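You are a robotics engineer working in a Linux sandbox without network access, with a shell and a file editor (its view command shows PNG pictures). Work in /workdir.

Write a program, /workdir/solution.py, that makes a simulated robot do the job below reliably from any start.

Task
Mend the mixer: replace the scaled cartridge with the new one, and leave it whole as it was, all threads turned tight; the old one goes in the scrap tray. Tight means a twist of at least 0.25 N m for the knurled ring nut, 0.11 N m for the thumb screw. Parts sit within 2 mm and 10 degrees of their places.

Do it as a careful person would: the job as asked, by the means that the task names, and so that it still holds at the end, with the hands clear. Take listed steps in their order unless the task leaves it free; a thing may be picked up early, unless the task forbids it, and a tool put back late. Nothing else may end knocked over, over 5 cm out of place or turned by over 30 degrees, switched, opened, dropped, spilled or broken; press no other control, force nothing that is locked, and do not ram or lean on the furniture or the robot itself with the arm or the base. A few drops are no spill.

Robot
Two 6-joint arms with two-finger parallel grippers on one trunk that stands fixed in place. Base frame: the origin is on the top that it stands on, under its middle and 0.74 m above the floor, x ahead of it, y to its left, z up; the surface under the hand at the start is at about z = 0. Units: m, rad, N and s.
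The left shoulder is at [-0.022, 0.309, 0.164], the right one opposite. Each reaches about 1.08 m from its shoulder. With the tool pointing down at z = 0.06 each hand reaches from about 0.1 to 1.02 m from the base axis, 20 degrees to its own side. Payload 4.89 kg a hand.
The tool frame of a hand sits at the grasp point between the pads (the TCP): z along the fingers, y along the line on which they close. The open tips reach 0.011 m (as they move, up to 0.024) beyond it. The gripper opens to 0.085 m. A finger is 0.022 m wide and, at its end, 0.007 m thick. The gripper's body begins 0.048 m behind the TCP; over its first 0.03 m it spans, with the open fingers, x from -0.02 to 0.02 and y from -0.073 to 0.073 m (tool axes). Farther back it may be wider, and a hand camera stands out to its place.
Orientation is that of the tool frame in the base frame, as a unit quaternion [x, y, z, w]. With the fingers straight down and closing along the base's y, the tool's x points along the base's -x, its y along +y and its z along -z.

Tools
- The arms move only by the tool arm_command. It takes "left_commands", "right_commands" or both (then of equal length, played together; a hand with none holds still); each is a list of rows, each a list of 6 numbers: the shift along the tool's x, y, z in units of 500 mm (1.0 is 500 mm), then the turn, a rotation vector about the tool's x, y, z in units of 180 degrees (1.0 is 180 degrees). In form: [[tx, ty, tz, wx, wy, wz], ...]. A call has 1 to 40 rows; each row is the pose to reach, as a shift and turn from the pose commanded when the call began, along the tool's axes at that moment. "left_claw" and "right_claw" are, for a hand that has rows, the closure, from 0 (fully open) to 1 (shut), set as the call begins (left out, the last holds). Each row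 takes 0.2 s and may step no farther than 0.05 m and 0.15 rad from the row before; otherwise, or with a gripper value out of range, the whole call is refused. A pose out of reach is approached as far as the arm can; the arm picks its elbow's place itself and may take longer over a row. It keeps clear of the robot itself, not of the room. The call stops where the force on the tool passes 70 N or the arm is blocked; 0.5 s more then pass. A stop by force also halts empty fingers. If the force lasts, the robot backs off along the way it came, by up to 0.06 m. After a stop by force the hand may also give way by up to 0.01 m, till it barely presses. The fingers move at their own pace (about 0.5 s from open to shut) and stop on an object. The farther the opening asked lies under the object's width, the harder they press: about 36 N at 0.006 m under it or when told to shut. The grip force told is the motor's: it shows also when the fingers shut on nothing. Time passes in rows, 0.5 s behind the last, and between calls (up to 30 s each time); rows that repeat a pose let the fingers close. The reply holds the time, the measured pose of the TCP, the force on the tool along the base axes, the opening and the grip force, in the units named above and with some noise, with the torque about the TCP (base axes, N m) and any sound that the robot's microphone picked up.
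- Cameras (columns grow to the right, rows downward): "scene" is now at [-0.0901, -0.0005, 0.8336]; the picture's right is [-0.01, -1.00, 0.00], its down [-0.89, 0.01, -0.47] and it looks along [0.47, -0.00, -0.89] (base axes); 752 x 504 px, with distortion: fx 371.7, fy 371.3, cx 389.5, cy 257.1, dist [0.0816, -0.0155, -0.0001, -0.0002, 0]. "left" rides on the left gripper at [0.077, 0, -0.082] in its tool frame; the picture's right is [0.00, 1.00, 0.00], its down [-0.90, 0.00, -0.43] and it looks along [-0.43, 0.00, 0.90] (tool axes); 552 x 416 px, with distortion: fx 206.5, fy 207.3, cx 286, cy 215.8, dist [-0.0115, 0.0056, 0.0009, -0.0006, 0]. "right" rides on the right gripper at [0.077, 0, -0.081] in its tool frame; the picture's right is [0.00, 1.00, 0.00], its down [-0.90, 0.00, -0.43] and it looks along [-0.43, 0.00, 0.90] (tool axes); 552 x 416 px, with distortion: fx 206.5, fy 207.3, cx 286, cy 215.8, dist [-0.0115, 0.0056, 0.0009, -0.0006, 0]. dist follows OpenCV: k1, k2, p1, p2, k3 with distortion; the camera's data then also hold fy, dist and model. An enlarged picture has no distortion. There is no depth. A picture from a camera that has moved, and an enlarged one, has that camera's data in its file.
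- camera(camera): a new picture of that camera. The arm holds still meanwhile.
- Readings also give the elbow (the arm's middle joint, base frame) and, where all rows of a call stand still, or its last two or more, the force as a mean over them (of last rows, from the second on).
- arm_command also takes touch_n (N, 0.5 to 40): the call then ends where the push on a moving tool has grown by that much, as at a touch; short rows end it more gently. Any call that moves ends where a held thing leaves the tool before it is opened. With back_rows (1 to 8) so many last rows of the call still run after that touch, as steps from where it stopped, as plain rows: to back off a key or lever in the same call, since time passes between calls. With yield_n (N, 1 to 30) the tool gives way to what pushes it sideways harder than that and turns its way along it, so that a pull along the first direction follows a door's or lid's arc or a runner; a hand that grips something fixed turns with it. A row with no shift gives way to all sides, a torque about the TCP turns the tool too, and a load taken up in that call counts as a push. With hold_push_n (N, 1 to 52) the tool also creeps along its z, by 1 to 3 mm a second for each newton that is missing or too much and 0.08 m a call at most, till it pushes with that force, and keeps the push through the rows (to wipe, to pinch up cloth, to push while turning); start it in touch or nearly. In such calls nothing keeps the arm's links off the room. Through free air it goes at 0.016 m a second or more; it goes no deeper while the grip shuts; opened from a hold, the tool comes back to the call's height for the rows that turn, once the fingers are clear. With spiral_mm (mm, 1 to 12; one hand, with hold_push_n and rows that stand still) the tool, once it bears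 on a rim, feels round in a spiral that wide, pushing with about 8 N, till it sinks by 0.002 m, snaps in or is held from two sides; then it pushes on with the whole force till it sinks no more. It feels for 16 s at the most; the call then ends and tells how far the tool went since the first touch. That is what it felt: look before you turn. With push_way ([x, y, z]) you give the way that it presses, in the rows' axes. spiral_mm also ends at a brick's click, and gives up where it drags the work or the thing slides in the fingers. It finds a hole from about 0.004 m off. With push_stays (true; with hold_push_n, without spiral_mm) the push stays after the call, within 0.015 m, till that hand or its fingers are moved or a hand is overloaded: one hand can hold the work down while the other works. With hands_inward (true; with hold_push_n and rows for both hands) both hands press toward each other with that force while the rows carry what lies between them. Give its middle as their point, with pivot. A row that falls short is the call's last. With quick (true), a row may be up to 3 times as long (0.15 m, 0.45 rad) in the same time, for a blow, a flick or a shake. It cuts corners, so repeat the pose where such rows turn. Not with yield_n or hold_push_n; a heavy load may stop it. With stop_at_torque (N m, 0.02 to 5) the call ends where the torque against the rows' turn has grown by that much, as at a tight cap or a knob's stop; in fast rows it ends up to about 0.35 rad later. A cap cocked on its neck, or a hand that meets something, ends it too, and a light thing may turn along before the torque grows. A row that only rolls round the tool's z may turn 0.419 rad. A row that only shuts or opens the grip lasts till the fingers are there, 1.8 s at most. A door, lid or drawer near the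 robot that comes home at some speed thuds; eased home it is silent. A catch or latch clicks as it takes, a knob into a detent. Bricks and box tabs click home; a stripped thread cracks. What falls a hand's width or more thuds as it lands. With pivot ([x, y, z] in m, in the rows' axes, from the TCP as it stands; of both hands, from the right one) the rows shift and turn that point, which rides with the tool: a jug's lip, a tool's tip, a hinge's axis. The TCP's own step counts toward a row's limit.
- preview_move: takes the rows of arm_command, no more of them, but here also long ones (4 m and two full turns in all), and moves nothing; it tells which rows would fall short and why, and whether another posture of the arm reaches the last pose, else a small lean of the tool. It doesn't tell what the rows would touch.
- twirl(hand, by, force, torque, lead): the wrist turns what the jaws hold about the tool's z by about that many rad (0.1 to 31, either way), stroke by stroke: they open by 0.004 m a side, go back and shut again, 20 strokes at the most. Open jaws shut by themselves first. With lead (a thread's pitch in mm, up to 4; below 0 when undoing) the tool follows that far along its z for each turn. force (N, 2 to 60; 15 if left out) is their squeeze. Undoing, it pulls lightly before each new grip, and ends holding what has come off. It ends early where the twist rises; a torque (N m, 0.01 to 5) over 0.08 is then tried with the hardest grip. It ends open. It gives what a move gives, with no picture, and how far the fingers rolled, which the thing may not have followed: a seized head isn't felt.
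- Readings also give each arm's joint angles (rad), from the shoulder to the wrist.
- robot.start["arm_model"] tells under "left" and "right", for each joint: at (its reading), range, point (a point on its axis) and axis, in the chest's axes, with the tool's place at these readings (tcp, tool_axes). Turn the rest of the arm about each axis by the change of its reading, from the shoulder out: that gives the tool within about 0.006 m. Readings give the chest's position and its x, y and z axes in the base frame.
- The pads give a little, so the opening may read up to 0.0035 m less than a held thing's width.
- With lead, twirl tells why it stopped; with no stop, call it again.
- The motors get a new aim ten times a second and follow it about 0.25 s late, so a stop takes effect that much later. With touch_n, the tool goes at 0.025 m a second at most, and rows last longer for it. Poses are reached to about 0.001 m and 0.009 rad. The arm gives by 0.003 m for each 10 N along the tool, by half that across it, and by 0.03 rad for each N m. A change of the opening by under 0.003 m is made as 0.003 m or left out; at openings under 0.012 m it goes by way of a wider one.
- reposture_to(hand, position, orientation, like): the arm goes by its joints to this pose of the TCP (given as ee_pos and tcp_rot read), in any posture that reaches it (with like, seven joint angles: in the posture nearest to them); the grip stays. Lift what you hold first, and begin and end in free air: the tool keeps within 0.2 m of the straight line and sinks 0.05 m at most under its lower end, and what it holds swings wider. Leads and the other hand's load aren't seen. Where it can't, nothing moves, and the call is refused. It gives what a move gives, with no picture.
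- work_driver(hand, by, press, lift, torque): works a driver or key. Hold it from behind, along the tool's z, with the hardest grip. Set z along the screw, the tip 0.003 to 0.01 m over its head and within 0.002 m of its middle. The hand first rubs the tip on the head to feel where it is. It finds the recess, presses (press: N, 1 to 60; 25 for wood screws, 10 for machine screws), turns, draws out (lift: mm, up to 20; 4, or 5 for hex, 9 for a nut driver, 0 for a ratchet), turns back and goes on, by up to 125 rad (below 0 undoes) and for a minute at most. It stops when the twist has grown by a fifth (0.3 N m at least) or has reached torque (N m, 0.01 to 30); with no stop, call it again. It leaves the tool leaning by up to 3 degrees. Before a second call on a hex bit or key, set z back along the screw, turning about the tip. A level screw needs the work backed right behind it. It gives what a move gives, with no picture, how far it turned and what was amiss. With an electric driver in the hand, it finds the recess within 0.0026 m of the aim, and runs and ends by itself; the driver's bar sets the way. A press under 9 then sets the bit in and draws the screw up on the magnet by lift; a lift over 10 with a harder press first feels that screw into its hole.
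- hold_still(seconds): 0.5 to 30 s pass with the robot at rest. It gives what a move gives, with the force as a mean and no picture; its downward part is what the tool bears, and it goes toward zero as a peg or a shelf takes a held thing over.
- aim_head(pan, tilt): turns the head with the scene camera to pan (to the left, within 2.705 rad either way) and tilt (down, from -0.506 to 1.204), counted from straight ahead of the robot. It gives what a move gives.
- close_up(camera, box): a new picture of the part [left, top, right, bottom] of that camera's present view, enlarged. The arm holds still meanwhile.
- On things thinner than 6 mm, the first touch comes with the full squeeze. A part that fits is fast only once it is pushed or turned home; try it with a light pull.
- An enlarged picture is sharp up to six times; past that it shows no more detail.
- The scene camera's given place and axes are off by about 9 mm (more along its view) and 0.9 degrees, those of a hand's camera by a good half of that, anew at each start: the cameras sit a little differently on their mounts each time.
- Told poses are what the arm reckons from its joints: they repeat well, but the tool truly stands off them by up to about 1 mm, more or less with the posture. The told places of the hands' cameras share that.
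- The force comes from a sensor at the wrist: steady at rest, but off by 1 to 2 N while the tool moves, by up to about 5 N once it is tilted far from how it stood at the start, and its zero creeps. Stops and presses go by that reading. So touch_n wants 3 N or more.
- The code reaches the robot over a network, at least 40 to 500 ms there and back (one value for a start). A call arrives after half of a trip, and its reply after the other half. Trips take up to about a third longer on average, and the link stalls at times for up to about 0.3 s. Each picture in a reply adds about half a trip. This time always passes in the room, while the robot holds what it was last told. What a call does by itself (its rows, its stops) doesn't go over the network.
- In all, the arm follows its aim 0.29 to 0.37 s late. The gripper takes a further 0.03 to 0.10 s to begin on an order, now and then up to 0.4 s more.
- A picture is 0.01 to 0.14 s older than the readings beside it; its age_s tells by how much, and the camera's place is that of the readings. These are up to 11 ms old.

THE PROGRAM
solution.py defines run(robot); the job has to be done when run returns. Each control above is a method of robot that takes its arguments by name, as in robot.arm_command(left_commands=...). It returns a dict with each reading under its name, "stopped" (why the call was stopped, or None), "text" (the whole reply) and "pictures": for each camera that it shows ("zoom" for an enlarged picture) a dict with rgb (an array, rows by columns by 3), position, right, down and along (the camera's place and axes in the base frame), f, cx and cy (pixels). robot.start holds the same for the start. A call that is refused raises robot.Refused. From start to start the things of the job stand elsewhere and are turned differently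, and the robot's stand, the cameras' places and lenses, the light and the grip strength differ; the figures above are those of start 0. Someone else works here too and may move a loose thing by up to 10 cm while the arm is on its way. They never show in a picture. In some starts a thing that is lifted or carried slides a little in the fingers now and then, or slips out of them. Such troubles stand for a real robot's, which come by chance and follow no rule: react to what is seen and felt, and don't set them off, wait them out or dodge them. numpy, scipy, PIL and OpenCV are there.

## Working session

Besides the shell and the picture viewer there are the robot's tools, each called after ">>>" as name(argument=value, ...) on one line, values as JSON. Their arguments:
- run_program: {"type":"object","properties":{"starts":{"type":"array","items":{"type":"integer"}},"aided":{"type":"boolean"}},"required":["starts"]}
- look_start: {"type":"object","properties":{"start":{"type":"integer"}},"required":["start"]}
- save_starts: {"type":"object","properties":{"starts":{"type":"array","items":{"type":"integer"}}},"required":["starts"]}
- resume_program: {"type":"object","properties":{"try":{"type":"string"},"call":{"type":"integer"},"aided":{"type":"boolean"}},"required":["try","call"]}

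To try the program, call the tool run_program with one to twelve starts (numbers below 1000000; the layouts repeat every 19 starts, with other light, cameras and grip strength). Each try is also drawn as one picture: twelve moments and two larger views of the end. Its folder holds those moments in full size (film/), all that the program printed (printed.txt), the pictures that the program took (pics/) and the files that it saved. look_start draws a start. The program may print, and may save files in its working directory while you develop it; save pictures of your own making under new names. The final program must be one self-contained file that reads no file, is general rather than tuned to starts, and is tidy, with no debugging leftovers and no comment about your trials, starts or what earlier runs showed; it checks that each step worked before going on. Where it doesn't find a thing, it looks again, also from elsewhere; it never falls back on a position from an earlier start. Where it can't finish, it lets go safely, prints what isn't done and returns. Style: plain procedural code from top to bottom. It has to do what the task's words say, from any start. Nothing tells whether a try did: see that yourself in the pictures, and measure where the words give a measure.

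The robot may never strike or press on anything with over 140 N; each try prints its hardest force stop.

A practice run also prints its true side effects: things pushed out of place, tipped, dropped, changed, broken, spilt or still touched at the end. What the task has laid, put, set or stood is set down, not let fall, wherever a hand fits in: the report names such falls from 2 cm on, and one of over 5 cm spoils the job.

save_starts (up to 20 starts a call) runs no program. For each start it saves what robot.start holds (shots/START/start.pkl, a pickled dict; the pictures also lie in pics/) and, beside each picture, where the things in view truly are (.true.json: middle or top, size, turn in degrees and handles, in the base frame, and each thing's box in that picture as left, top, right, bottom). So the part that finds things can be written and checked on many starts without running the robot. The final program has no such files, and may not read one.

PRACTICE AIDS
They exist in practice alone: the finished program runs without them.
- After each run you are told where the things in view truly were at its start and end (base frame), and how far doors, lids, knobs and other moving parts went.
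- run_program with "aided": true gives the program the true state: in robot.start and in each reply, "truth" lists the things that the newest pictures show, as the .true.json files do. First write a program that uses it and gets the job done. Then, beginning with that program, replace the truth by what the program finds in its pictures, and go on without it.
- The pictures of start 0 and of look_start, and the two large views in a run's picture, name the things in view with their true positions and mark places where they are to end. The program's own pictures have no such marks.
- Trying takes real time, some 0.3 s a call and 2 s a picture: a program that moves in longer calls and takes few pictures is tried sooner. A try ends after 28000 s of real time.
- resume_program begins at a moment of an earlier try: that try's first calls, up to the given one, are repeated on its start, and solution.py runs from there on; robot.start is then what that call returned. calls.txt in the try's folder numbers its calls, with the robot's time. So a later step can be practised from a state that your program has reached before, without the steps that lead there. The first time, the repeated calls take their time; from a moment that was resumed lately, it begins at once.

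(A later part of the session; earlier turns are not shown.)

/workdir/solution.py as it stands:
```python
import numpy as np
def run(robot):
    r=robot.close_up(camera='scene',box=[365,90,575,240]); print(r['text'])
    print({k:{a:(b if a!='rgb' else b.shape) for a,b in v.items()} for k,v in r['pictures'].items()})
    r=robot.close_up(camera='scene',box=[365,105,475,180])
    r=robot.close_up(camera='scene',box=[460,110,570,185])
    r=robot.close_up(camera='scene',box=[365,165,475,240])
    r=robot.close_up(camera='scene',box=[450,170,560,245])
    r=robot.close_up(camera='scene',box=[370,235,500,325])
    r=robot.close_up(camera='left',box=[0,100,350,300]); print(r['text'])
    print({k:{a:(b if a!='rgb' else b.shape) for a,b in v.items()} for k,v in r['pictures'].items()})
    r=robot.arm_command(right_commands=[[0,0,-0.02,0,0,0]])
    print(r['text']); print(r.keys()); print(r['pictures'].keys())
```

View /workdir/m1.png

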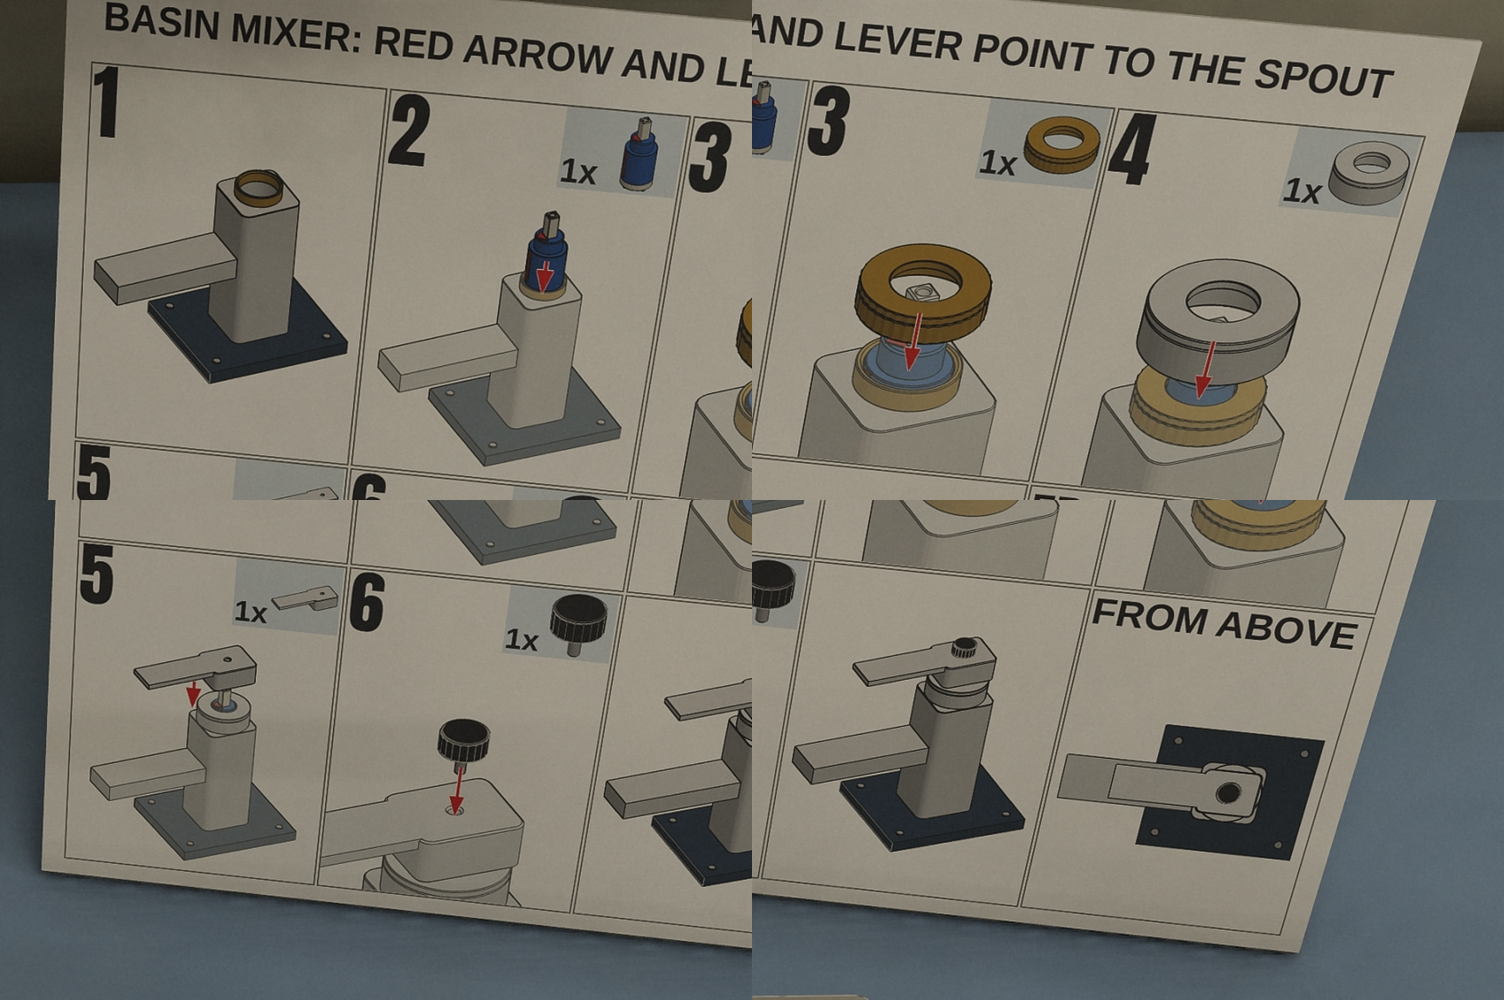

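View /workdir/runs/002_start0/pics/006_zoom.png

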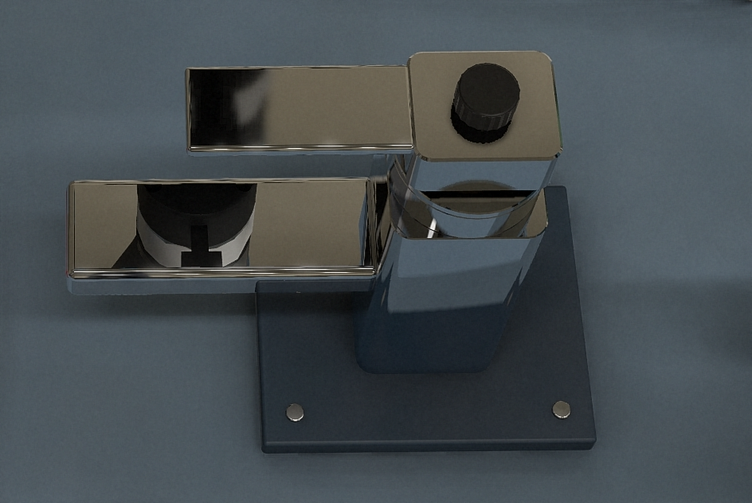

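View /workdir/runs/002_start0/film.png

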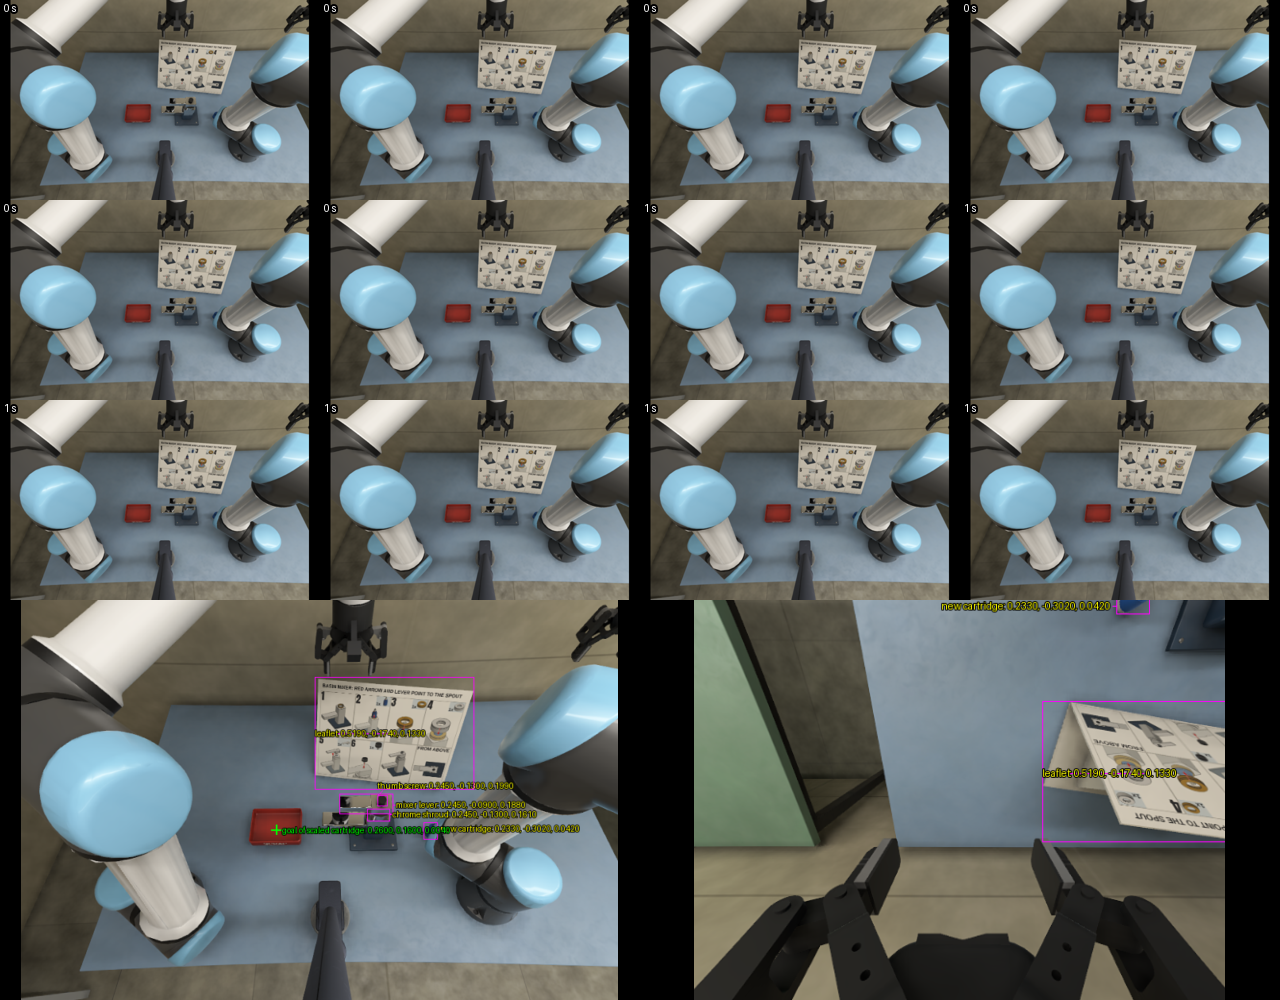

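```bash
mkdir -p /workdir/dev; cd /workdir; cat > dev/base.py <<'E'
import math
import numpy as np
import cv2
from scipy.spatial.transform import Rotation as Rot

S = {}

def note(reply):
    S['r'] = reply
    return reply

def pose(hand):
    r = S['r']
    return np.array(r[hand + '_ee_pos'], float), Rot.from_quat(r[hand + '_tcp_rot']).as_matrix()

def down(yaw, lean=0.0):
    return Rot.from_euler('z', yaw).as_matrix() @ np.diag([-1.0, 1.0, -1.0]) @ Rot.from_euler('y', lean).as_matrix()

def yaw_of(R):
    return math.atan2(-R[0, 1], R[1, 1])

def rows_to(hand, p, R=None, step=0.04, turn=0.14, rest=0):
    p0, R0 = pose(hand)
    R = R0 if R is None else R
    d = R0.T @ (np.asarray(p, float) - p0)
    w = Rot.from_matrix(R0.T @ R).as_rotvec()
    n = max(1, math.ceil(np.linalg.norm(d) / step), math.ceil(np.linalg.norm(w) / turn))
    rows = [list(np.r_[d * k / n / 0.5, w * k / n / math.pi]) for k in range(1, n + 1)]
    return [[float(v) for v in r] for r in rows + rows[-1:] * rest]

def short(hand):
    r = S['r']; p, R = pose(hand)
    return f"t={r['time']} p={np.round(p,4).tolist()} yaw={math.degrees(yaw_of(R)):.1f} F={r[hand+'_force']} T={r[hand+'_wrist_torque']} w={r[hand+'_width']} g={r[hand+'_grip_force']} stop={r['stopped']}"

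STD = ('time', 'left_', 'right_', 'chest', 'head pan', 'right joints', 'left joints')
def extra():
    return ' | '.join(l for l in S['r']['text'].split('\n') if not l.startswith(STD))

def log(tag, hand):
    print(tag, short(hand), extra())

def command(hand, rows, claw=None, **kw):
    if claw is not None:
        kw[hand + '_claw'] = float(claw)
    kw[hand + '_commands'] = rows
    return note(S['robot'].arm_command(**kw))

def move(hand, p, R=None, step=0.04, turn=0.14, rest=0, claw=None, **kw):
    rows = rows_to(hand, p, R, step, turn, rest)
    while len(rows) > 40:
        command(hand, rows[:30], claw, **kw)
        rows = rows_to(hand, p, R, step, turn, rest)
    return command(hand, rows, claw, **kw)

def claw_for(w):
    return min(1.0, max(0.0, 1 - w / 0.085))

def grip(hand, w, n=2):
    return command(hand, [[0.0] * 6] * n, claw_for(w))

def shot(cam):
    return note(S['robot'].camera(camera=cam))['pictures'][cam]

def zoom(cam, box):
    r = S['robot'].close_up(camera=cam, box=[int(round(v)) for v in box])
    return r['pictures']['zoom']

def project(pic, P):
    d = np.asarray(P, float) - pic['position']
    x, y, z = d @ pic['right'], d @ pic['down'], d @ pic['along']
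    x, y = x / z, y / z
    if 'dist' in pic:
        k1, k2, p1, p2, k3 = pic['dist']
        r2 = x * x + y * y
        g = 1 + k1 * r2 + k2 * r2 ** 2 + k3 * r2 ** 3
        x, y = x * g + 2 * p1 * x * y + p2 * (r2 + 2 * x * x), y * g + p1 * (r2 + 2 * y * y) + 2 * p2 * x * y
    return np.stack([pic['cx'] + pic['f'] * x, pic['cy'] + pic.get('fy', pic['f']) * y], -1)

def cam_now(cam):
    c = dict(S['cam0'][cam]); p, R = pose(cam)
    c['position'] = p + R @ c['position']
    for k in ('right', 'down', 'along'): c[k] = R @ c[k]
    return c

def zoom_on(cam, P, half):
    c = cam_now(cam)
    u, v = project(c, P)
    h = max(35, c['f'] * half / ((np.asarray(P) - c['position']) @ c['along']))
    h = min(h, 207)
    w = h * 552 / 416
    u = min(max(u, w), 552 - w); v = min(max(v, h), 416 - h)
    return zoom(cam, [u - w, v - h, u + w, v + h])

def begin(robot):
    S['robot'] = robot; note(robot.start)
    S['cam0'] = {}
    for h in ('left', 'right'):
        c = dict(shot(h)); p, R = pose(h)
        c['position'] = R.T @ (c['position'] - p)
        for k in ('right', 'down', 'along'): c[k] = R.T @ c[k]
        S['cam0'][h] = c
E
cat > dev/mk.sh <<'E'
#!/bin/bash
cd /workdir; cat dev/base.py "$@" > solution.py; python3 -m py_compile solution.py
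E
chmod +x dev/mk.sh
cat > dev/mont.py <<'E'
import sys,cv2,glob,numpy as np
# mont.py dir cols scale ids...
d=sys.argv[1]; cols=int(sys.argv[2]); sc=float(sys.argv[3])
if not d.startswith('runs') and not d.startswith('/'): d=sorted(glob.glob(f'/workdir/runs/{d}*'))[0]
fs=sorted(glob.glob(d+'/pics/*.png'))
ids=sys.argv[4:]
if ids:
    want=[]
    for i in ids:
        if '-' in i: a,b=i.split('-'); want+=list(range(int(a),int(b)+1))
        else: want.append(int(i))
    fs=[f for w in want for f in fs if int(f.split('/')[-1].split('_')[0])==w]
ims=[]
for f in fs:
    im=cv2.imread(f); im=cv2.resize(im,(int(552*sc),int(416*sc)),interpolation=cv2.INTER_AREA)
    cv2.putText(im,f.split('/')[-1][:-4],(3,14),0,0.5,(0,255,255),1); ims.append(im)
while len(ims)%cols: ims.append(ims[0]*0)
cv2.imwrite('/workdir/m1.png',np.vstack([np.hstack(ims[i:i+cols]) for i in range(0,len(ims),cols)]))
E
cat > dev/e1.py <<'E'
def run(robot):
    begin(robot)
    M=np.array([0.245,-0.13,0]); C=np.array([0.233,-0.302,0])
    move('left',[0.45,0.35,0.40],down(0)); log('park','left')
    h='right'
    move(h,[0.3,-0.3,0.36],down(0)); log('a',h)
    move(h,M+[0,0,0.33],down(0)); log('a',h)
    shot(h)
    move(h,M+[0,0,0.25],down(0)); log('a',h)
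    shot(h)
    zoom_on(h,M+[0,0,0.19],0.05)
    move(h,M+[0,0,0.33],down(0)); log('a',h)
    move(h,M+[0,-0.1,0.33],down(math.pi/2,0.0)); log('a',h)
    move(h,M+[0,-0.08,0.2],down(math.pi/2,-0.5)); log('a',h)
    zoom_on(h,M+[0,0,0.17],0.05)
    move(h,C+[0,0,0.3],down(0)); log('a',h); print(S['r']['right_joint angles'])
    move(h,C+[0,0,0.12],down(0)); log('a',h); print(S['r']['right_joint angles'])
    shot(h)
    zoom_on(h,C+[0,0,0.05],0.05)
    shot('scene')
    move(h,C+[0,0,0.12],down(1.57)); log('a',h); print(S['r']['right_joint angles'])
    zoom_on(h,C+[0,0,0.05],0.05)
    move(h,C+[0.05,0,0.12],down(3.14)); log('a',h); print(S['r']['right_joint angles'])
    zoom_on(h,C+[0,0,0.05],0.05)
E
dev/mk.sh dev/e1.py
```

```text
(no output)
```

>>> run_program(starts=[0])

```text
start 0: the program crashed; ended at 0 s after 1 calls; force stops 0; side effects: none; picture: runs/003_start0/film.png
truly, at the start (base frame, m): new cartridge middle [0.233, -0.302, 0.042], turned -6.0 degrees; mixer lever middle [0.245, -0.09, 0.188], turned -90.0 degrees; chrome shroud middle [0.245, -0.13, 0.161], turned -90.0 degrees; thumb screw middle [0.245, -0.13, 0.199], turned -90.0 degrees; scrap top [0.26, 0.16, 0.004], turned -90.0 degrees; leaflet middle [0.519, -0.174, 0.133], turned -98.0 degrees
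truly, at the end (base frame, m): new cartridge middle [0.233, -0.302, 0.042], turned -6.0 degrees; mixer lever middle [0.245, -0.09, 0.188], turned -90.0 degrees; chrome shroud middle [0.245, -0.13, 0.161], turned -90.0 degrees; thumb screw middle [0.245, -0.13, 0.199], turned -90.0 degrees; scrap top [0.26, 0.16, 0.004], turned -90.0 degrees; leaflet middle [0.519, -0.174, 0.133], turned -98.0 degrees
Traceback (most recent call last):
  File "solution.py", line 103, in run
    begin(robot)
    ~~~~~^^^^^^^
  File "solution.py", line 98, in begin
    c = dict(shot(h)); p, R = pose(h)
                              ~~~~^^^
  File "solution.py", line 14, in pose
    return np.array(r[hand + '_ee_pos'], float), Rot.from_quat(r[hand + '_tcp_rot']).as_matrix()
                    ~^^^^^^^^^^^^^^^^^^
KeyError: 'left_ee_pos'
```

```bash
cd /workdir; sed -i "s/return note(S\['robot'\].camera(camera=cam))\['pictures'\]\[cam\]/return S['robot'].camera(camera=cam)['pictures'][cam]/; s/c = dict(shot(h)); p, R = pose(h)/c = dict(S['r']['pictures'][h] if h in S['r']['pictures'] else shot(h)); p, R = pose(h)/" dev/base.py; dev/mk.sh dev/e1.py
```

```text
(no output)
```

>>> run_program(starts=[0])

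```text
start 0: the program ran to its end; ended at 26 s after 20 calls; force stops 0; side effects: none; picture: runs/004_start0/film.png
truly, at the start (base frame, m): new cartridge middle [0.233, -0.302, 0.042], turned -6.0 degrees; mixer lever middle [0.245, -0.09, 0.188], turned -90.0 degrees; chrome shroud middle [0.245, -0.13, 0.161], turned -90.0 degrees; thumb screw middle [0.245, -0.13, 0.199], turned -90.0 degrees; scrap top [0.26, 0.16, 0.004], turned -90.0 degrees; leaflet middle [0.519, -0.174, 0.133], turned -98.0 degrees
truly, at the end (base frame, m): new cartridge middle [0.233, -0.302, 0.042], turned -6.0 degrees; mixer lever middle [0.245, -0.09, 0.188], turned -90.0 degrees; chrome shroud middle [0.245, -0.13, 0.161], turned -90.0 degrees; thumb screw middle [0.245, -0.13, 0.199], turned -90.0 degrees; scrap top [0.26, 0.16, 0.004], turned -90.0 degrees; leaflet middle [0.519, -0.174, 0.133], turned -98.0 degrees
park t=2.7 p=[0.4491, 0.3496, 0.3998] yaw=0.1 F=[0.3, 0.3, -0.6] T=[-0.05, 0.04, 0.0] w=0.0853 g=0.0 stop=None 
a t=5.1 p=[0.2994, -0.3, 0.3606] yaw=0.1 F=[0.9, -0.1, 0.1] T=[0.03, 0.13, -0.02] w=0.0853 g=0.0 stop=None 
a t=6.9 p=[0.2452, -0.1296, 0.3306] yaw=0.1 F=[0.3, -0.4, -0.1] T=[0.07, 0.04, -0.01] w=0.0853 g=0.1 stop=None 
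a t=8.5 p=[0.2455, -0.1304, 0.2504] yaw=-0.3 F=[0.5, -0.2, 0.2] T=[0.04, 0.09, -0.01] w=0.0853 g=0.1 stop=None 
a t=9.7 p=[0.2446, -0.1292, 0.3303] yaw=0.1 F=[0.4, -0.6, 0.2] T=[0.1, 0.05, -0.01] w=0.0853 g=0.2 stop=None 
a t=12.8 p=[0.2449, -0.2304, 0.3301] yaw=90.1 F=[0.2, 0.2, 0.1] T=[-0.03, 0.02, -0.02] w=0.0853 g=0.0 stop=None 
a t=14.3 p=[0.2458, -0.2099, 0.2006] yaw=90.0 F=[1.6, -1.6, 0.4] T=[0.17, 0.18, 0.1] w=0.0853 g=0.1 stop=None 
a t=17.5 p=[0.2335, -0.3015, 0.2992] yaw=0.1 F=[0.1, -0.3, -0.4] T=[0.06, 0.03, -0.01] w=0.0853 g=0.1 stop=None 
[-0.094, -0.845, 0.0, 2.169, 1.321, 1.571, -0.096]
a t=19.2 p=[0.2323, -0.3029, 0.1278] yaw=-0.0 F=[0.6, -0.3, 0.0] T=[0.05, 0.09, -0.01] w=0.0853 g=0.1 stop=None right hand out of reach, approached as far as the arm can: row 5 (row 5: the arm would meet the robot's body; short by 0.007 m and 0.0 rad)
[-0.105, -0.874, 0.0, 2.616, 1.737, 1.569, -0.106]
a t=21.9 p=[0.2334, -0.3018, 0.1219] yaw=61.8 F=[0.3, -0.7, 0.4] T=[0.1, 0.06, 0.0] w=0.0853 g=0.0 stop=None right hand out of reach, approached as far as the arm can: row 9 (row 9: the arm would meet the robot's body; short by 0.001 m and 0.105 rad)
[-0.096, -0.866, 0.0, 2.63, 1.766, 1.569, -1.175]
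a t=25.6 p=[0.2796, -0.3013, 0.12] yaw=171.7 F=[0.1, -0.3, 0.1] T=[0.04, 0.02, -0.02] w=0.0853 g=0.0 stop=None right hand out of reach, approached as far as the arm can: row 15 (row 15: joint 6 at its end (1 is at the shoulder); short by 0.003 m and 0.14 rad)
[-0.066, -0.637, 0.0, 2.581, 1.941, 1.574, -3.065]
```

```bash
cd /workdir; ls runs/004_start0/pics/*.png; python3 dev/mont.py 004 3 1 1-9
```

```text
runs/004_start0/pics/000_left.png
runs/004_start0/pics/000_right.png
runs/004_start0/pics/000_scene.png
runs/004_start0/pics/005_right.png
runs/004_start0/pics/007_right.png
runs/004_start0/pics/008_zoom.png
runs/004_start0/pics/013_zoom.png
runs/004_start0/pics/017_right.png
runs/004_start0/pics/018_zoom.png
runs/004_start0/pics/019_scene.png
runs/004_start0/pics/021_zoom.png
runs/004_start0/pics/024_zoom.png
```

View /workdir/m1.png

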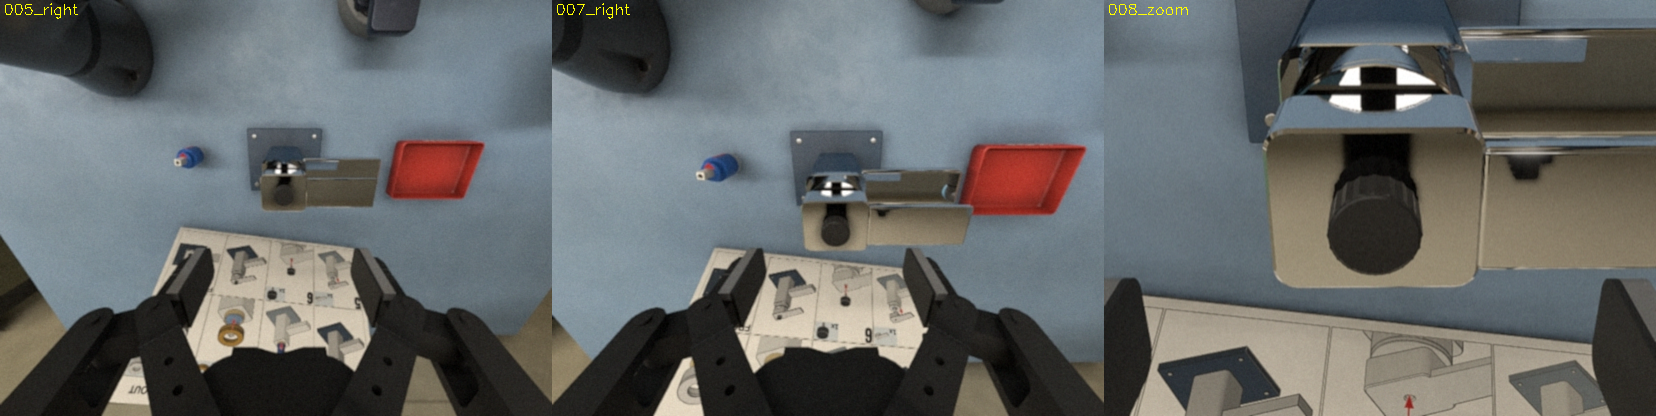

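```bash
cd /workdir; python3 dev/mont.py 004 3 1 10-29
```

```text
(no output)
```

View /workdir/m1.png

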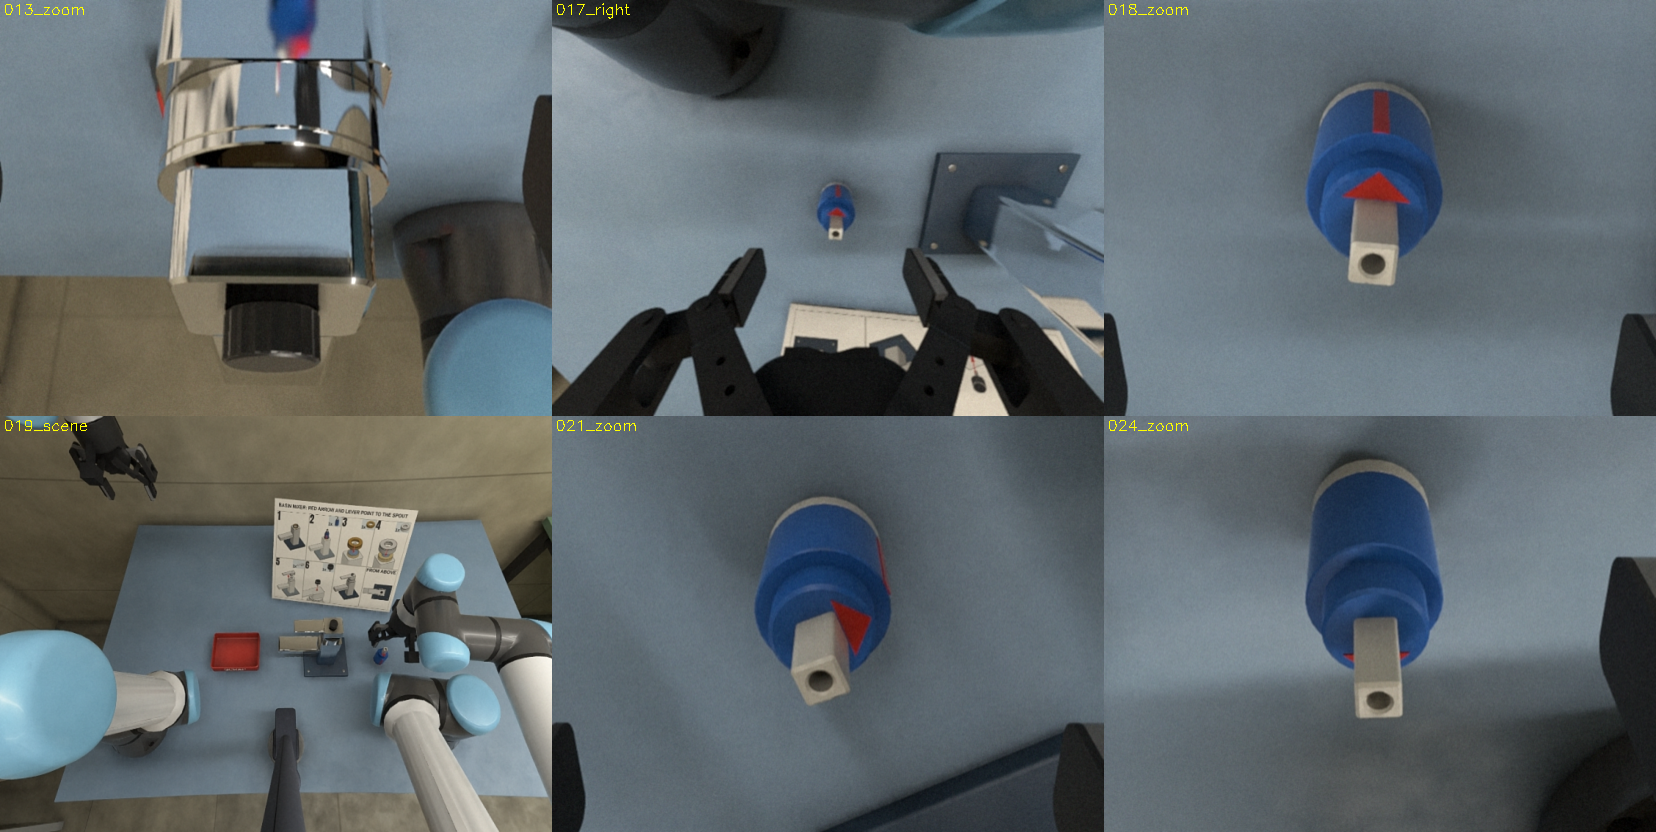

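```bash
cd /workdir; cat > dev/e2.py <<'E'
def run(robot):
    begin(robot)
    M=np.array([0.245,-0.13,0]); C=np.array([0.233,-0.302,0])
    move('left',[0.45,0.35,0.40],down(0)); log('park','left')
    h='right'
    move(h,[0.37,-0.45,0.3],down(0))
    move(h,[0.37,-0.45,0.035],down(0))
    for w in (0.085,0.07,0.058,0.044,0.035,0.021,0.01,0):
        grip(h,w); log('grip %.3f'%w,h)
        move(h,[0.37,-0.45,0.005],down(0),step=0.001,touch_n=3); log('touch',h)
        move(h,[0.37,-0.45,0.032],down(0))
    move(h,[0.37,-0.45,0.3],down(0),claw=claw_for(0.04))
    move(h,M+[0,0,0.3],down(0))
    move(h,M+[0,0,0.24],down(0),rest=2);log('a',h)
    move(h,M+[0,0,0.21],down(0),step=0.001,touch_n=3);log('touch lever',h)
    p,_=pose(h)
    move(h,M+[0,0,p[2]+0.003],down(0),rest=2);log('a',h)
    zoom_on(h,M+[0,0,0.2],0.04)
E
dev/mk.sh dev/e2.py
```

```text
(no output)
```

>>> run_program(starts=[0])

```text
start 0: the program ran to its end; ended at 62 s after 33 calls; force stops 0; side effects: none; picture: runs/005_start0/film.png
truly, at the start (base frame, m): new cartridge middle [0.233, -0.302, 0.042], turned -6.0 degrees; mixer lever middle [0.245, -0.09, 0.188], turned -90.0 degrees; chrome shroud middle [0.245, -0.13, 0.161], turned -90.0 degrees; thumb screw middle [0.245, -0.13, 0.199], turned -90.0 degrees; scrap top [0.26, 0.16, 0.004], turned -90.0 degrees; leaflet middle [0.519, -0.174, 0.133], turned -98.0 degrees
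truly, at the end (base frame, m): new cartridge middle [0.233, -0.302, 0.042], turned -6.0 degrees; mixer lever middle [0.245, -0.09, 0.188], turned -90.0 degrees; chrome shroud middle [0.245, -0.13, 0.161], turned -90.0 degrees; thumb screw middle [0.245, -0.13, 0.199], turned -90.0 degrees; scrap top [0.26, 0.16, 0.004], turned -90.0 degrees; leaflet middle [0.519, -0.174, 0.133], turned -98.0 degrees; scrap tray middle [0.26, 0.16, 0.016], turned -90.0 degrees
tool got stopped in row 11 (right hand): the force on the tool changed by as much as was asked; the commanded pose now lies on the row's line, as far along as the tool got
grip 0.021 t=37.7 p=[0.3698, -0.4498, 0.0316] yaw=-0.2 F=[0.5, -0.2, 0.0] T=[0.03, 0.07, -0.01] w=0.0212 g=0.0 stop=None 
touch t=40.2 p=[0.3702, -0.4501, 0.0243] yaw=-0.2 F=[0.9, -0.5, 0.9] T=[0.08, 0.1, 0.01] w=0.0212 g=0.0 stop=stopped in row 10 (right hand): the force on the tool changed by as much as was asked; the commanded pose now lies on the row's line, as far along as the tool got stopped in row 10 (right hand): the force on the tool changed by as much as was asked; the commanded pose now lies on the row's line, as far along as the tool got
grip 0.010 t=42.3 p=[0.3698, -0.4499, 0.0321] yaw=0.3 F=[0.1, -0.4, -0.3] T=[0.06, 0.03, -0.01] w=0.0101 g=0.1 stop=None 
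touch t=44.9 p=[0.3703, -0.4501, 0.0243] yaw=0.3 F=[0.6, -0.3, 0.5] T=[0.06, 0.07, 0.0] w=0.0101 g=0.1 stop=stopped in row 10 (right hand): the force on the tool changed by as much as was asked; the commanded pose now lies on the row's line, as far along as the tool got stopped in row 10 (right hand): the force on the tool changed by as much as was asked; the commanded pose now lies on the row's line, as far along as the tool got
grip 0.000 t=47.0 p=[0.3698, -0.45, 0.032] yaw=-0.2 F=[0.4, -0.1, -0.3] T=[0.03, 0.05, -0.02] w=0.0 g=26.5 stop=None 
touch t=49.7 p=[0.3704, -0.4501, 0.024] yaw=-0.2 F=[0.3, -0.4, 0.9] T=[0.09, 0.06, -0.01] w=0.0 g=27.2 stop=stopped in row 11 (right hand): the force on the tool changed by as much as was asked; the commanded pose now lies on the row's line, as far along as the tool got stopped in row 11 (right hand): the force on the tool changed by as much as was asked; the commanded pose now lies on the row's line, as far along as the tool got
a t=56.5 p=[0.2458, -0.1298, 0.2396] yaw=0.2 F=[0.6, -0.3, 0.1] T=[0.06, 0.1, 0.0] w=0.0399 g=0.0 stop=None 
touch lever t=61.1 p=[0.2449, -0.1298, 0.2225] yaw=0.2 F=[0.3, -0.3, 0.5] T=[0.07, 0.04, -0.01] w=0.0399 g=0.2 stop=stopped in row 20 (right hand): the force on the tool changed by as much as was asked; the commanded pose now lies on the row's line, as far along as the tool got stopped in row 20 (right hand): the force on the tool changed by as much as was asked; the commanded pose now lies on the row's line, as far along as the tool got
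a t=62.4 p=[0.2448, -0.1297, 0.2255] yaw=-0.3 F=[0.9, -0.6, 0.1] T=[0.1, 0.14, -0.01] w=0.0399 g=0.2 stop=None
```

```bash
cd /workdir; cut -c1-110 runs/005_start0/printed.txt | grep -E '^(touch|grip)'; tail -3 runs/005_start0/calls.txt; python3 - <<'E'
import re
s=open('dev/base.py').read()
s=s.replace("""stop={r['stopped']}\"""","""stop={(r['stopped'] or '')[:150]}\"""")
s=s.replace("if not l.startswith(STD))","if not l.startswith(STD) and l != S['r']['stopped'])")
s=s.replace("""    print(tag, short(hand), extra())""","""    print(tag, (short(hand) + ' ' + extra()).replace('the force on the tool changed by as much as was asked', 'TOUCH').replace("; the commanded pose now lies on the row's line, as far along as the tool got", '').replace('stopped in ', ''))""").replace("[:150]","")
open('dev/base.py','w').write(s)
E
```

```text
grip 0.085 t=7.6 p=[0.3691, -0.4498, 0.0354] yaw=0.1 F=[0.4, -0.4, 0.2] T=[0.05, 0.06, -0.01] w=0.0853 g=0.0 s
touch t=13.7 p=[0.3701, -0.4499, 0.0109] yaw=-0.5 F=[0.3, 0.1, 1.0] T=[0.0, 0.07, -0.01] w=0.0853 g=0.0 stop=s
grip 0.070 t=15.8 p=[0.3694, -0.4493, 0.0319] yaw=0.2 F=[0.0, -0.4, -0.3] T=[0.08, 0.0, -0.01] w=0.0699 g=0.3 
touch t=19.9 p=[0.37, -0.4497, 0.0163] yaw=0.2 F=[0.8, -0.2, 0.8] T=[0.05, 0.1, 0.01] w=0.0699 g=0.0 stop=stop
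grip 0.058 t=22.0 p=[0.3696, -0.4506, 0.0321] yaw=-0.3 F=[0.4, -0.3, 0.1] T=[0.05, 0.06, -0.02] w=0.058 g=0.0 
touch t=25.6 p=[0.3699, -0.45, 0.0194] yaw=0.2 F=[0.4, -0.2, 0.3] T=[0.06, 0.05, 0.01] w=0.058 g=0.2 stop=stop
grip 0.044 t=27.8 p=[0.3698, -0.4502, 0.0319] yaw=-0.3 F=[0.5, 0.0, -0.4] T=[0.02, 0.07, -0.02] w=0.0441 g=0.0
touch t=30.8 p=[0.3702, -0.45, 0.0222] yaw=-0.3 F=[0.4, -0.3, 0.8] T=[0.05, 0.02, 0.0] w=0.0441 g=0.0 stop=sto
grip 0.035 t=32.9 p=[0.3699, -0.4498, 0.0315] yaw=0.3 F=[0.5, -0.6, -0.2] T=[0.1, 0.06, -0.02] w=0.0353 g=0.1 
touch t=35.6 p=[0.37, -0.4499, 0.0232] yaw=0.3 F=[0.6, -0.1, 0.6] T=[0.02, 0.09, 0.0] w=0.0353 g=0.0 stop=stop
grip 0.021 t=37.7 p=[0.3698, -0.4498, 0.0316] yaw=-0.2 F=[0.5, -0.2, 0.0] T=[0.03, 0.07, -0.01] w=0.0212 g=0.0
touch t=40.2 p=[0.3702, -0.4501, 0.0243] yaw=-0.2 F=[0.9, -0.5, 0.9] T=[0.08, 0.1, 0.01] w=0.0212 g=0.0 stop=s
grip 0.010 t=42.3 p=[0.3698, -0.4499, 0.0321] yaw=0.3 F=[0.1, -0.4, -0.3] T=[0.06, 0.03, -0.01] w=0.0101 g=0.1
touch t=44.9 p=[0.3703, -0.4501, 0.0243] yaw=0.3 F=[0.6, -0.3, 0.5] T=[0.06, 0.07, 0.0] w=0.0101 g=0.1 stop=st
grip 0.000 t=47.0 p=[0.3698, -0.45, 0.032] yaw=-0.2 F=[0.4, -0.1, -0.3] T=[0.03, 0.05, -0.02] w=0.0 g=26.5 sto
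touch t=49.7 p=[0.3704, -0.4501, 0.024] yaw=-0.2 F=[0.3, -0.4, 0.9] T=[0.09, 0.06, -0.01] w=0.0 g=27.2 stop=st
touch lever t=61.1 p=[0.2449, -0.1298, 0.2225] yaw=0.2 F=[0.3, -0.3, 0.5] T=[0.07, 0.04, -0.01] w=0.0399 g=0.2
31 61.1 s arm_command
32 62.4 s arm_command
33 62.4 s close_up
```

```bash
cd /workdir; cat > dev/e3.py <<'E'
def twirl(h,**kw):
    note(S['robot'].twirl(hand=h,**kw)); log('twirl',h)
def run(robot):
    begin(robot)
    M=np.array([0.245,-0.13,0]); C=np.array([0.233,-0.302,0])
    h='right'
    grip(h,0.028); log('pre',h)
    grip(h,0.0,3); log('grip',h)
    twirl(h,by=-6.28,force=30,lead=-1.0)
    zoom_on(h,M+[0,0,0.2],0.04)
    twirl(h,by=-31,force=15,lead=-1.0)
    zoom_on(h,M+[0,0,0.2],0.04)
E
dev/mk.sh dev/e3.py
```

```text
(no output)
```

>>> resume_program(try="005_start0", call=32)

```text
start 0: the program ran to its end; ended at 163 s after 8 calls; force stops 0; side effects: none; picture: runs/006_start0/film.png
truly, at the start (base frame, m): new cartridge middle [0.233, -0.302, 0.042], turned -6.0 degrees; mixer lever middle [0.245, -0.09, 0.188], turned -90.0 degrees; chrome shroud middle [0.245, -0.13, 0.161], turned -90.0 degrees; thumb screw middle [0.245, -0.13, 0.199], turned -90.0 degrees; scrap top [0.26, 0.16, 0.004], turned -90.0 degrees; leaflet middle [0.519, -0.174, 0.133], turned -98.0 degrees
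truly, at the end (base frame, m): new cartridge middle [0.233, -0.302, 0.042], turned -6.0 degrees; mixer lever middle [0.245, -0.091, 0.187], turned -90.0 degrees; chrome shroud middle [0.245, -0.13, 0.161], turned -90.0 degrees; thumb screw middle [0.245, -0.13, 0.202], turned 101.0 degrees; scrap top [0.26, 0.16, 0.004], turned -90.0 degrees; leaflet middle [0.519, -0.174, 0.133], turned -98.0 degrees; scrap tray middle [0.26, 0.16, 0.016], turned -90.0 degrees
pre t=63.8 p=[0.2447, -0.1296, 0.2254] yaw=-0.3 F=[0.7, -0.5, -0.3] T=[0.08, 0.1, 0.0] w=0.0279 g=0.1 stop= 
grip t=65.2 p=[0.2447, -0.1298, 0.2256] yaw=-0.3 F=[0.7, -1.1, 0.2] T=[0.07, 0.1, -0.01] w=0.0208 g=35.6 stop= 
twirl t=89.5 p=[0.2445, -0.1298, 0.2263] yaw=179.5 F=[0.7, -0.5, -0.3] T=[0.09, 0.11, -0.03] w=0.0315 g=0.1 stop= fingers rolled: -6.283 | strokes: 3
twirl t=162.9 p=[0.2452, -0.1296, 0.2291] yaw=-170.0 F=[1.1, -0.9, 0.2] T=[0.14, 0.17, -0.02] w=0.0315 g=0.0 stop= fingers rolled: -15.882 | strokes: 6
```

```bash
cd /workdir; cat runs/006_start0/printed.txt | tail -3; ls runs/006_start0/pics; python3 dev/mont.py 006 3 1
```

```text
grip t=65.2 p=[0.2447, -0.1298, 0.2256] yaw=-0.3 F=[0.7, -1.1, 0.2] T=[0.07, 0.1, -0.01] w=0.0208 g=35.6 stop= 
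twirl t=89.5 p=[0.2445, -0.1298, 0.2263] yaw=179.5 F=[0.7, -0.5, -0.3] T=[0.09, 0.11, -0.03] w=0.0315 g=0.1 stop= fingers rolled: -6.283 | strokes: 3
twirl t=162.9 p=[0.2452, -0.1296, 0.2291] yaw=-170.0 F=[1.1, -0.9, 0.2] T=[0.14, 0.17, -0.02] w=0.0315 g=0.0 stop= fingers rolled: -15.882 | strokes: 6
044_left.json
044_left.png
045_right.json
045_right.png
050_zoom.json
050_zoom.png
053_zoom.json
053_zoom.png
```

View /workdir/m1.png

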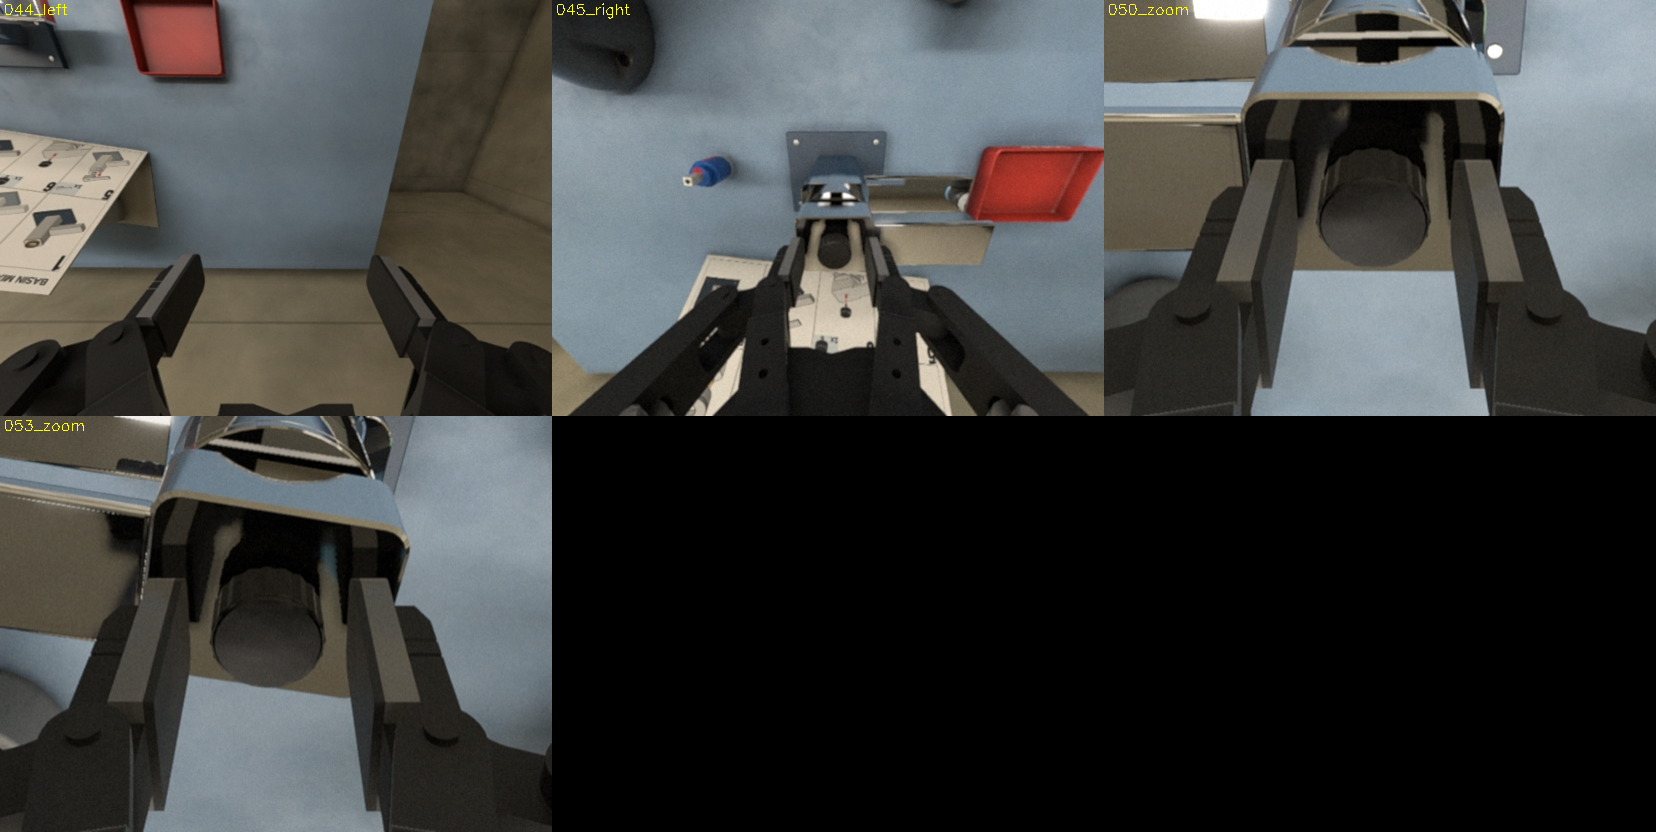

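```bash
cd /workdir; cat runs/006_start0/calls.txt | tail -9; cat >> dev/base.py <<'E'

def twirl(h,**kw):
    note(S['robot'].twirl(hand=h,**kw)); log('twirl',h)
E
cat > dev/e3.py <<'E'
def run(robot):
    begin(robot)
    M=np.array([0.245,-0.13,0]); C=np.array([0.233,-0.302,0])
    h='right'
    for i in range(3):
        twirl(h,by=-15,force=15,lead=-1.0)
        print(S['r']['text'][-300:])
        if S['r']['right_width']<0.024: break
    zoom_on(h,M+[0,0,0.2],0.04)
    p,R=pose(h)
    move(h,p+[0,0,0.03],step=0.003,touch_n=5); log('lift',h)
    zoom_on(h,M+[0,0,0.2],0.04)
E
dev/mk.sh dev/e3.py
```

```text
32 62.4 s arm_command
33 62.4 s camera
34 62.5 s camera
35 63.8 s arm_command
36 65.2 s arm_command
37 89.5 s twirl
38 89.6 s close_up
39 162.9 s twirl
40 163.0 s close_up
```

>>> resume_program(try="006_start0", call=39)

```text
start 0: the program ran to its end; ended at 184 s after 6 calls; force stops 0; side effects: mx screw is still touched; picture: runs/007_start0/film.png
truly, at the start (base frame, m): new cartridge middle [0.233, -0.302, 0.042], turned -6.0 degrees; mixer lever middle [0.245, -0.09, 0.188], turned -90.0 degrees; chrome shroud middle [0.245, -0.13, 0.161], turned -90.0 degrees; thumb screw middle [0.245, -0.13, 0.199], turned -90.0 degrees; scrap top [0.26, 0.16, 0.004], turned -90.0 degrees; leaflet middle [0.519, -0.174, 0.133], turned -98.0 degrees
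truly, at the end (base frame, m): new cartridge middle [0.233, -0.302, 0.042], turned -6.0 degrees; mixer lever middle [0.245, -0.09, 0.186], turned -90.0 degrees; chrome shroud middle [0.245, -0.13, 0.161], turned -90.0 degrees; thumb screw middle [0.245, -0.13, 0.237], turned -79.0 degrees; scaled cartridge middle [0.245, -0.13, 0.153], turned -90.0 degrees; scrap top [0.26, 0.16, 0.004], turned -90.0 degrees; leaflet middle [0.519, -0.174, 0.133], turned -98.0 degrees; scrap tray middle [0.26, 0.16, 0.016], turned -90.0 degrees
twirl t=180.6 p=[0.2446, -0.1298, 0.235] yaw=-169.9 F=[0.4, -0.3, -0.2] T=[0.06, 0.05, -0.02] w=0.0208 g=35.5 stop=it has come off its thread and is still held fingers rolled: -3.142 | strokes: 2 | stopped: it has come off its thread and is still held
3, 0.0, 2.175, 1.772, 1.58, -2.707]
right_elbow: [-0.0798, -0.5099, 0.5549]
chest position: [0.0001, 0.0001, 0.1638]
chest axes: [[1.0, 0.0, 0.0], [0.0, 1.0, 0.0], [0.0, 0.0, 1.0]]
head pan, tilt: [-0.007, 1.087]
fingers rolled: -3.142
strokes: 2
stopped: it has come off its thread and is still held
lift t=183.5 p=[0.2441, -0.13, 0.2646] yaw=-169.9 F=[0.5, -0.3, -0.5] T=[0.05, 0.09, -0.02] w=0.0208 g=36.3 stop=
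```

```bash
cd /workdir; cat runs/007_start0/calls.txt | tail -6; python3 dev/mont.py 007 2 1
```

```text
40 163.0 s camera
41 163.1 s camera
42 180.6 s twirl
43 180.6 s close_up
44 183.5 s arm_command
45 183.5 s close_up
```

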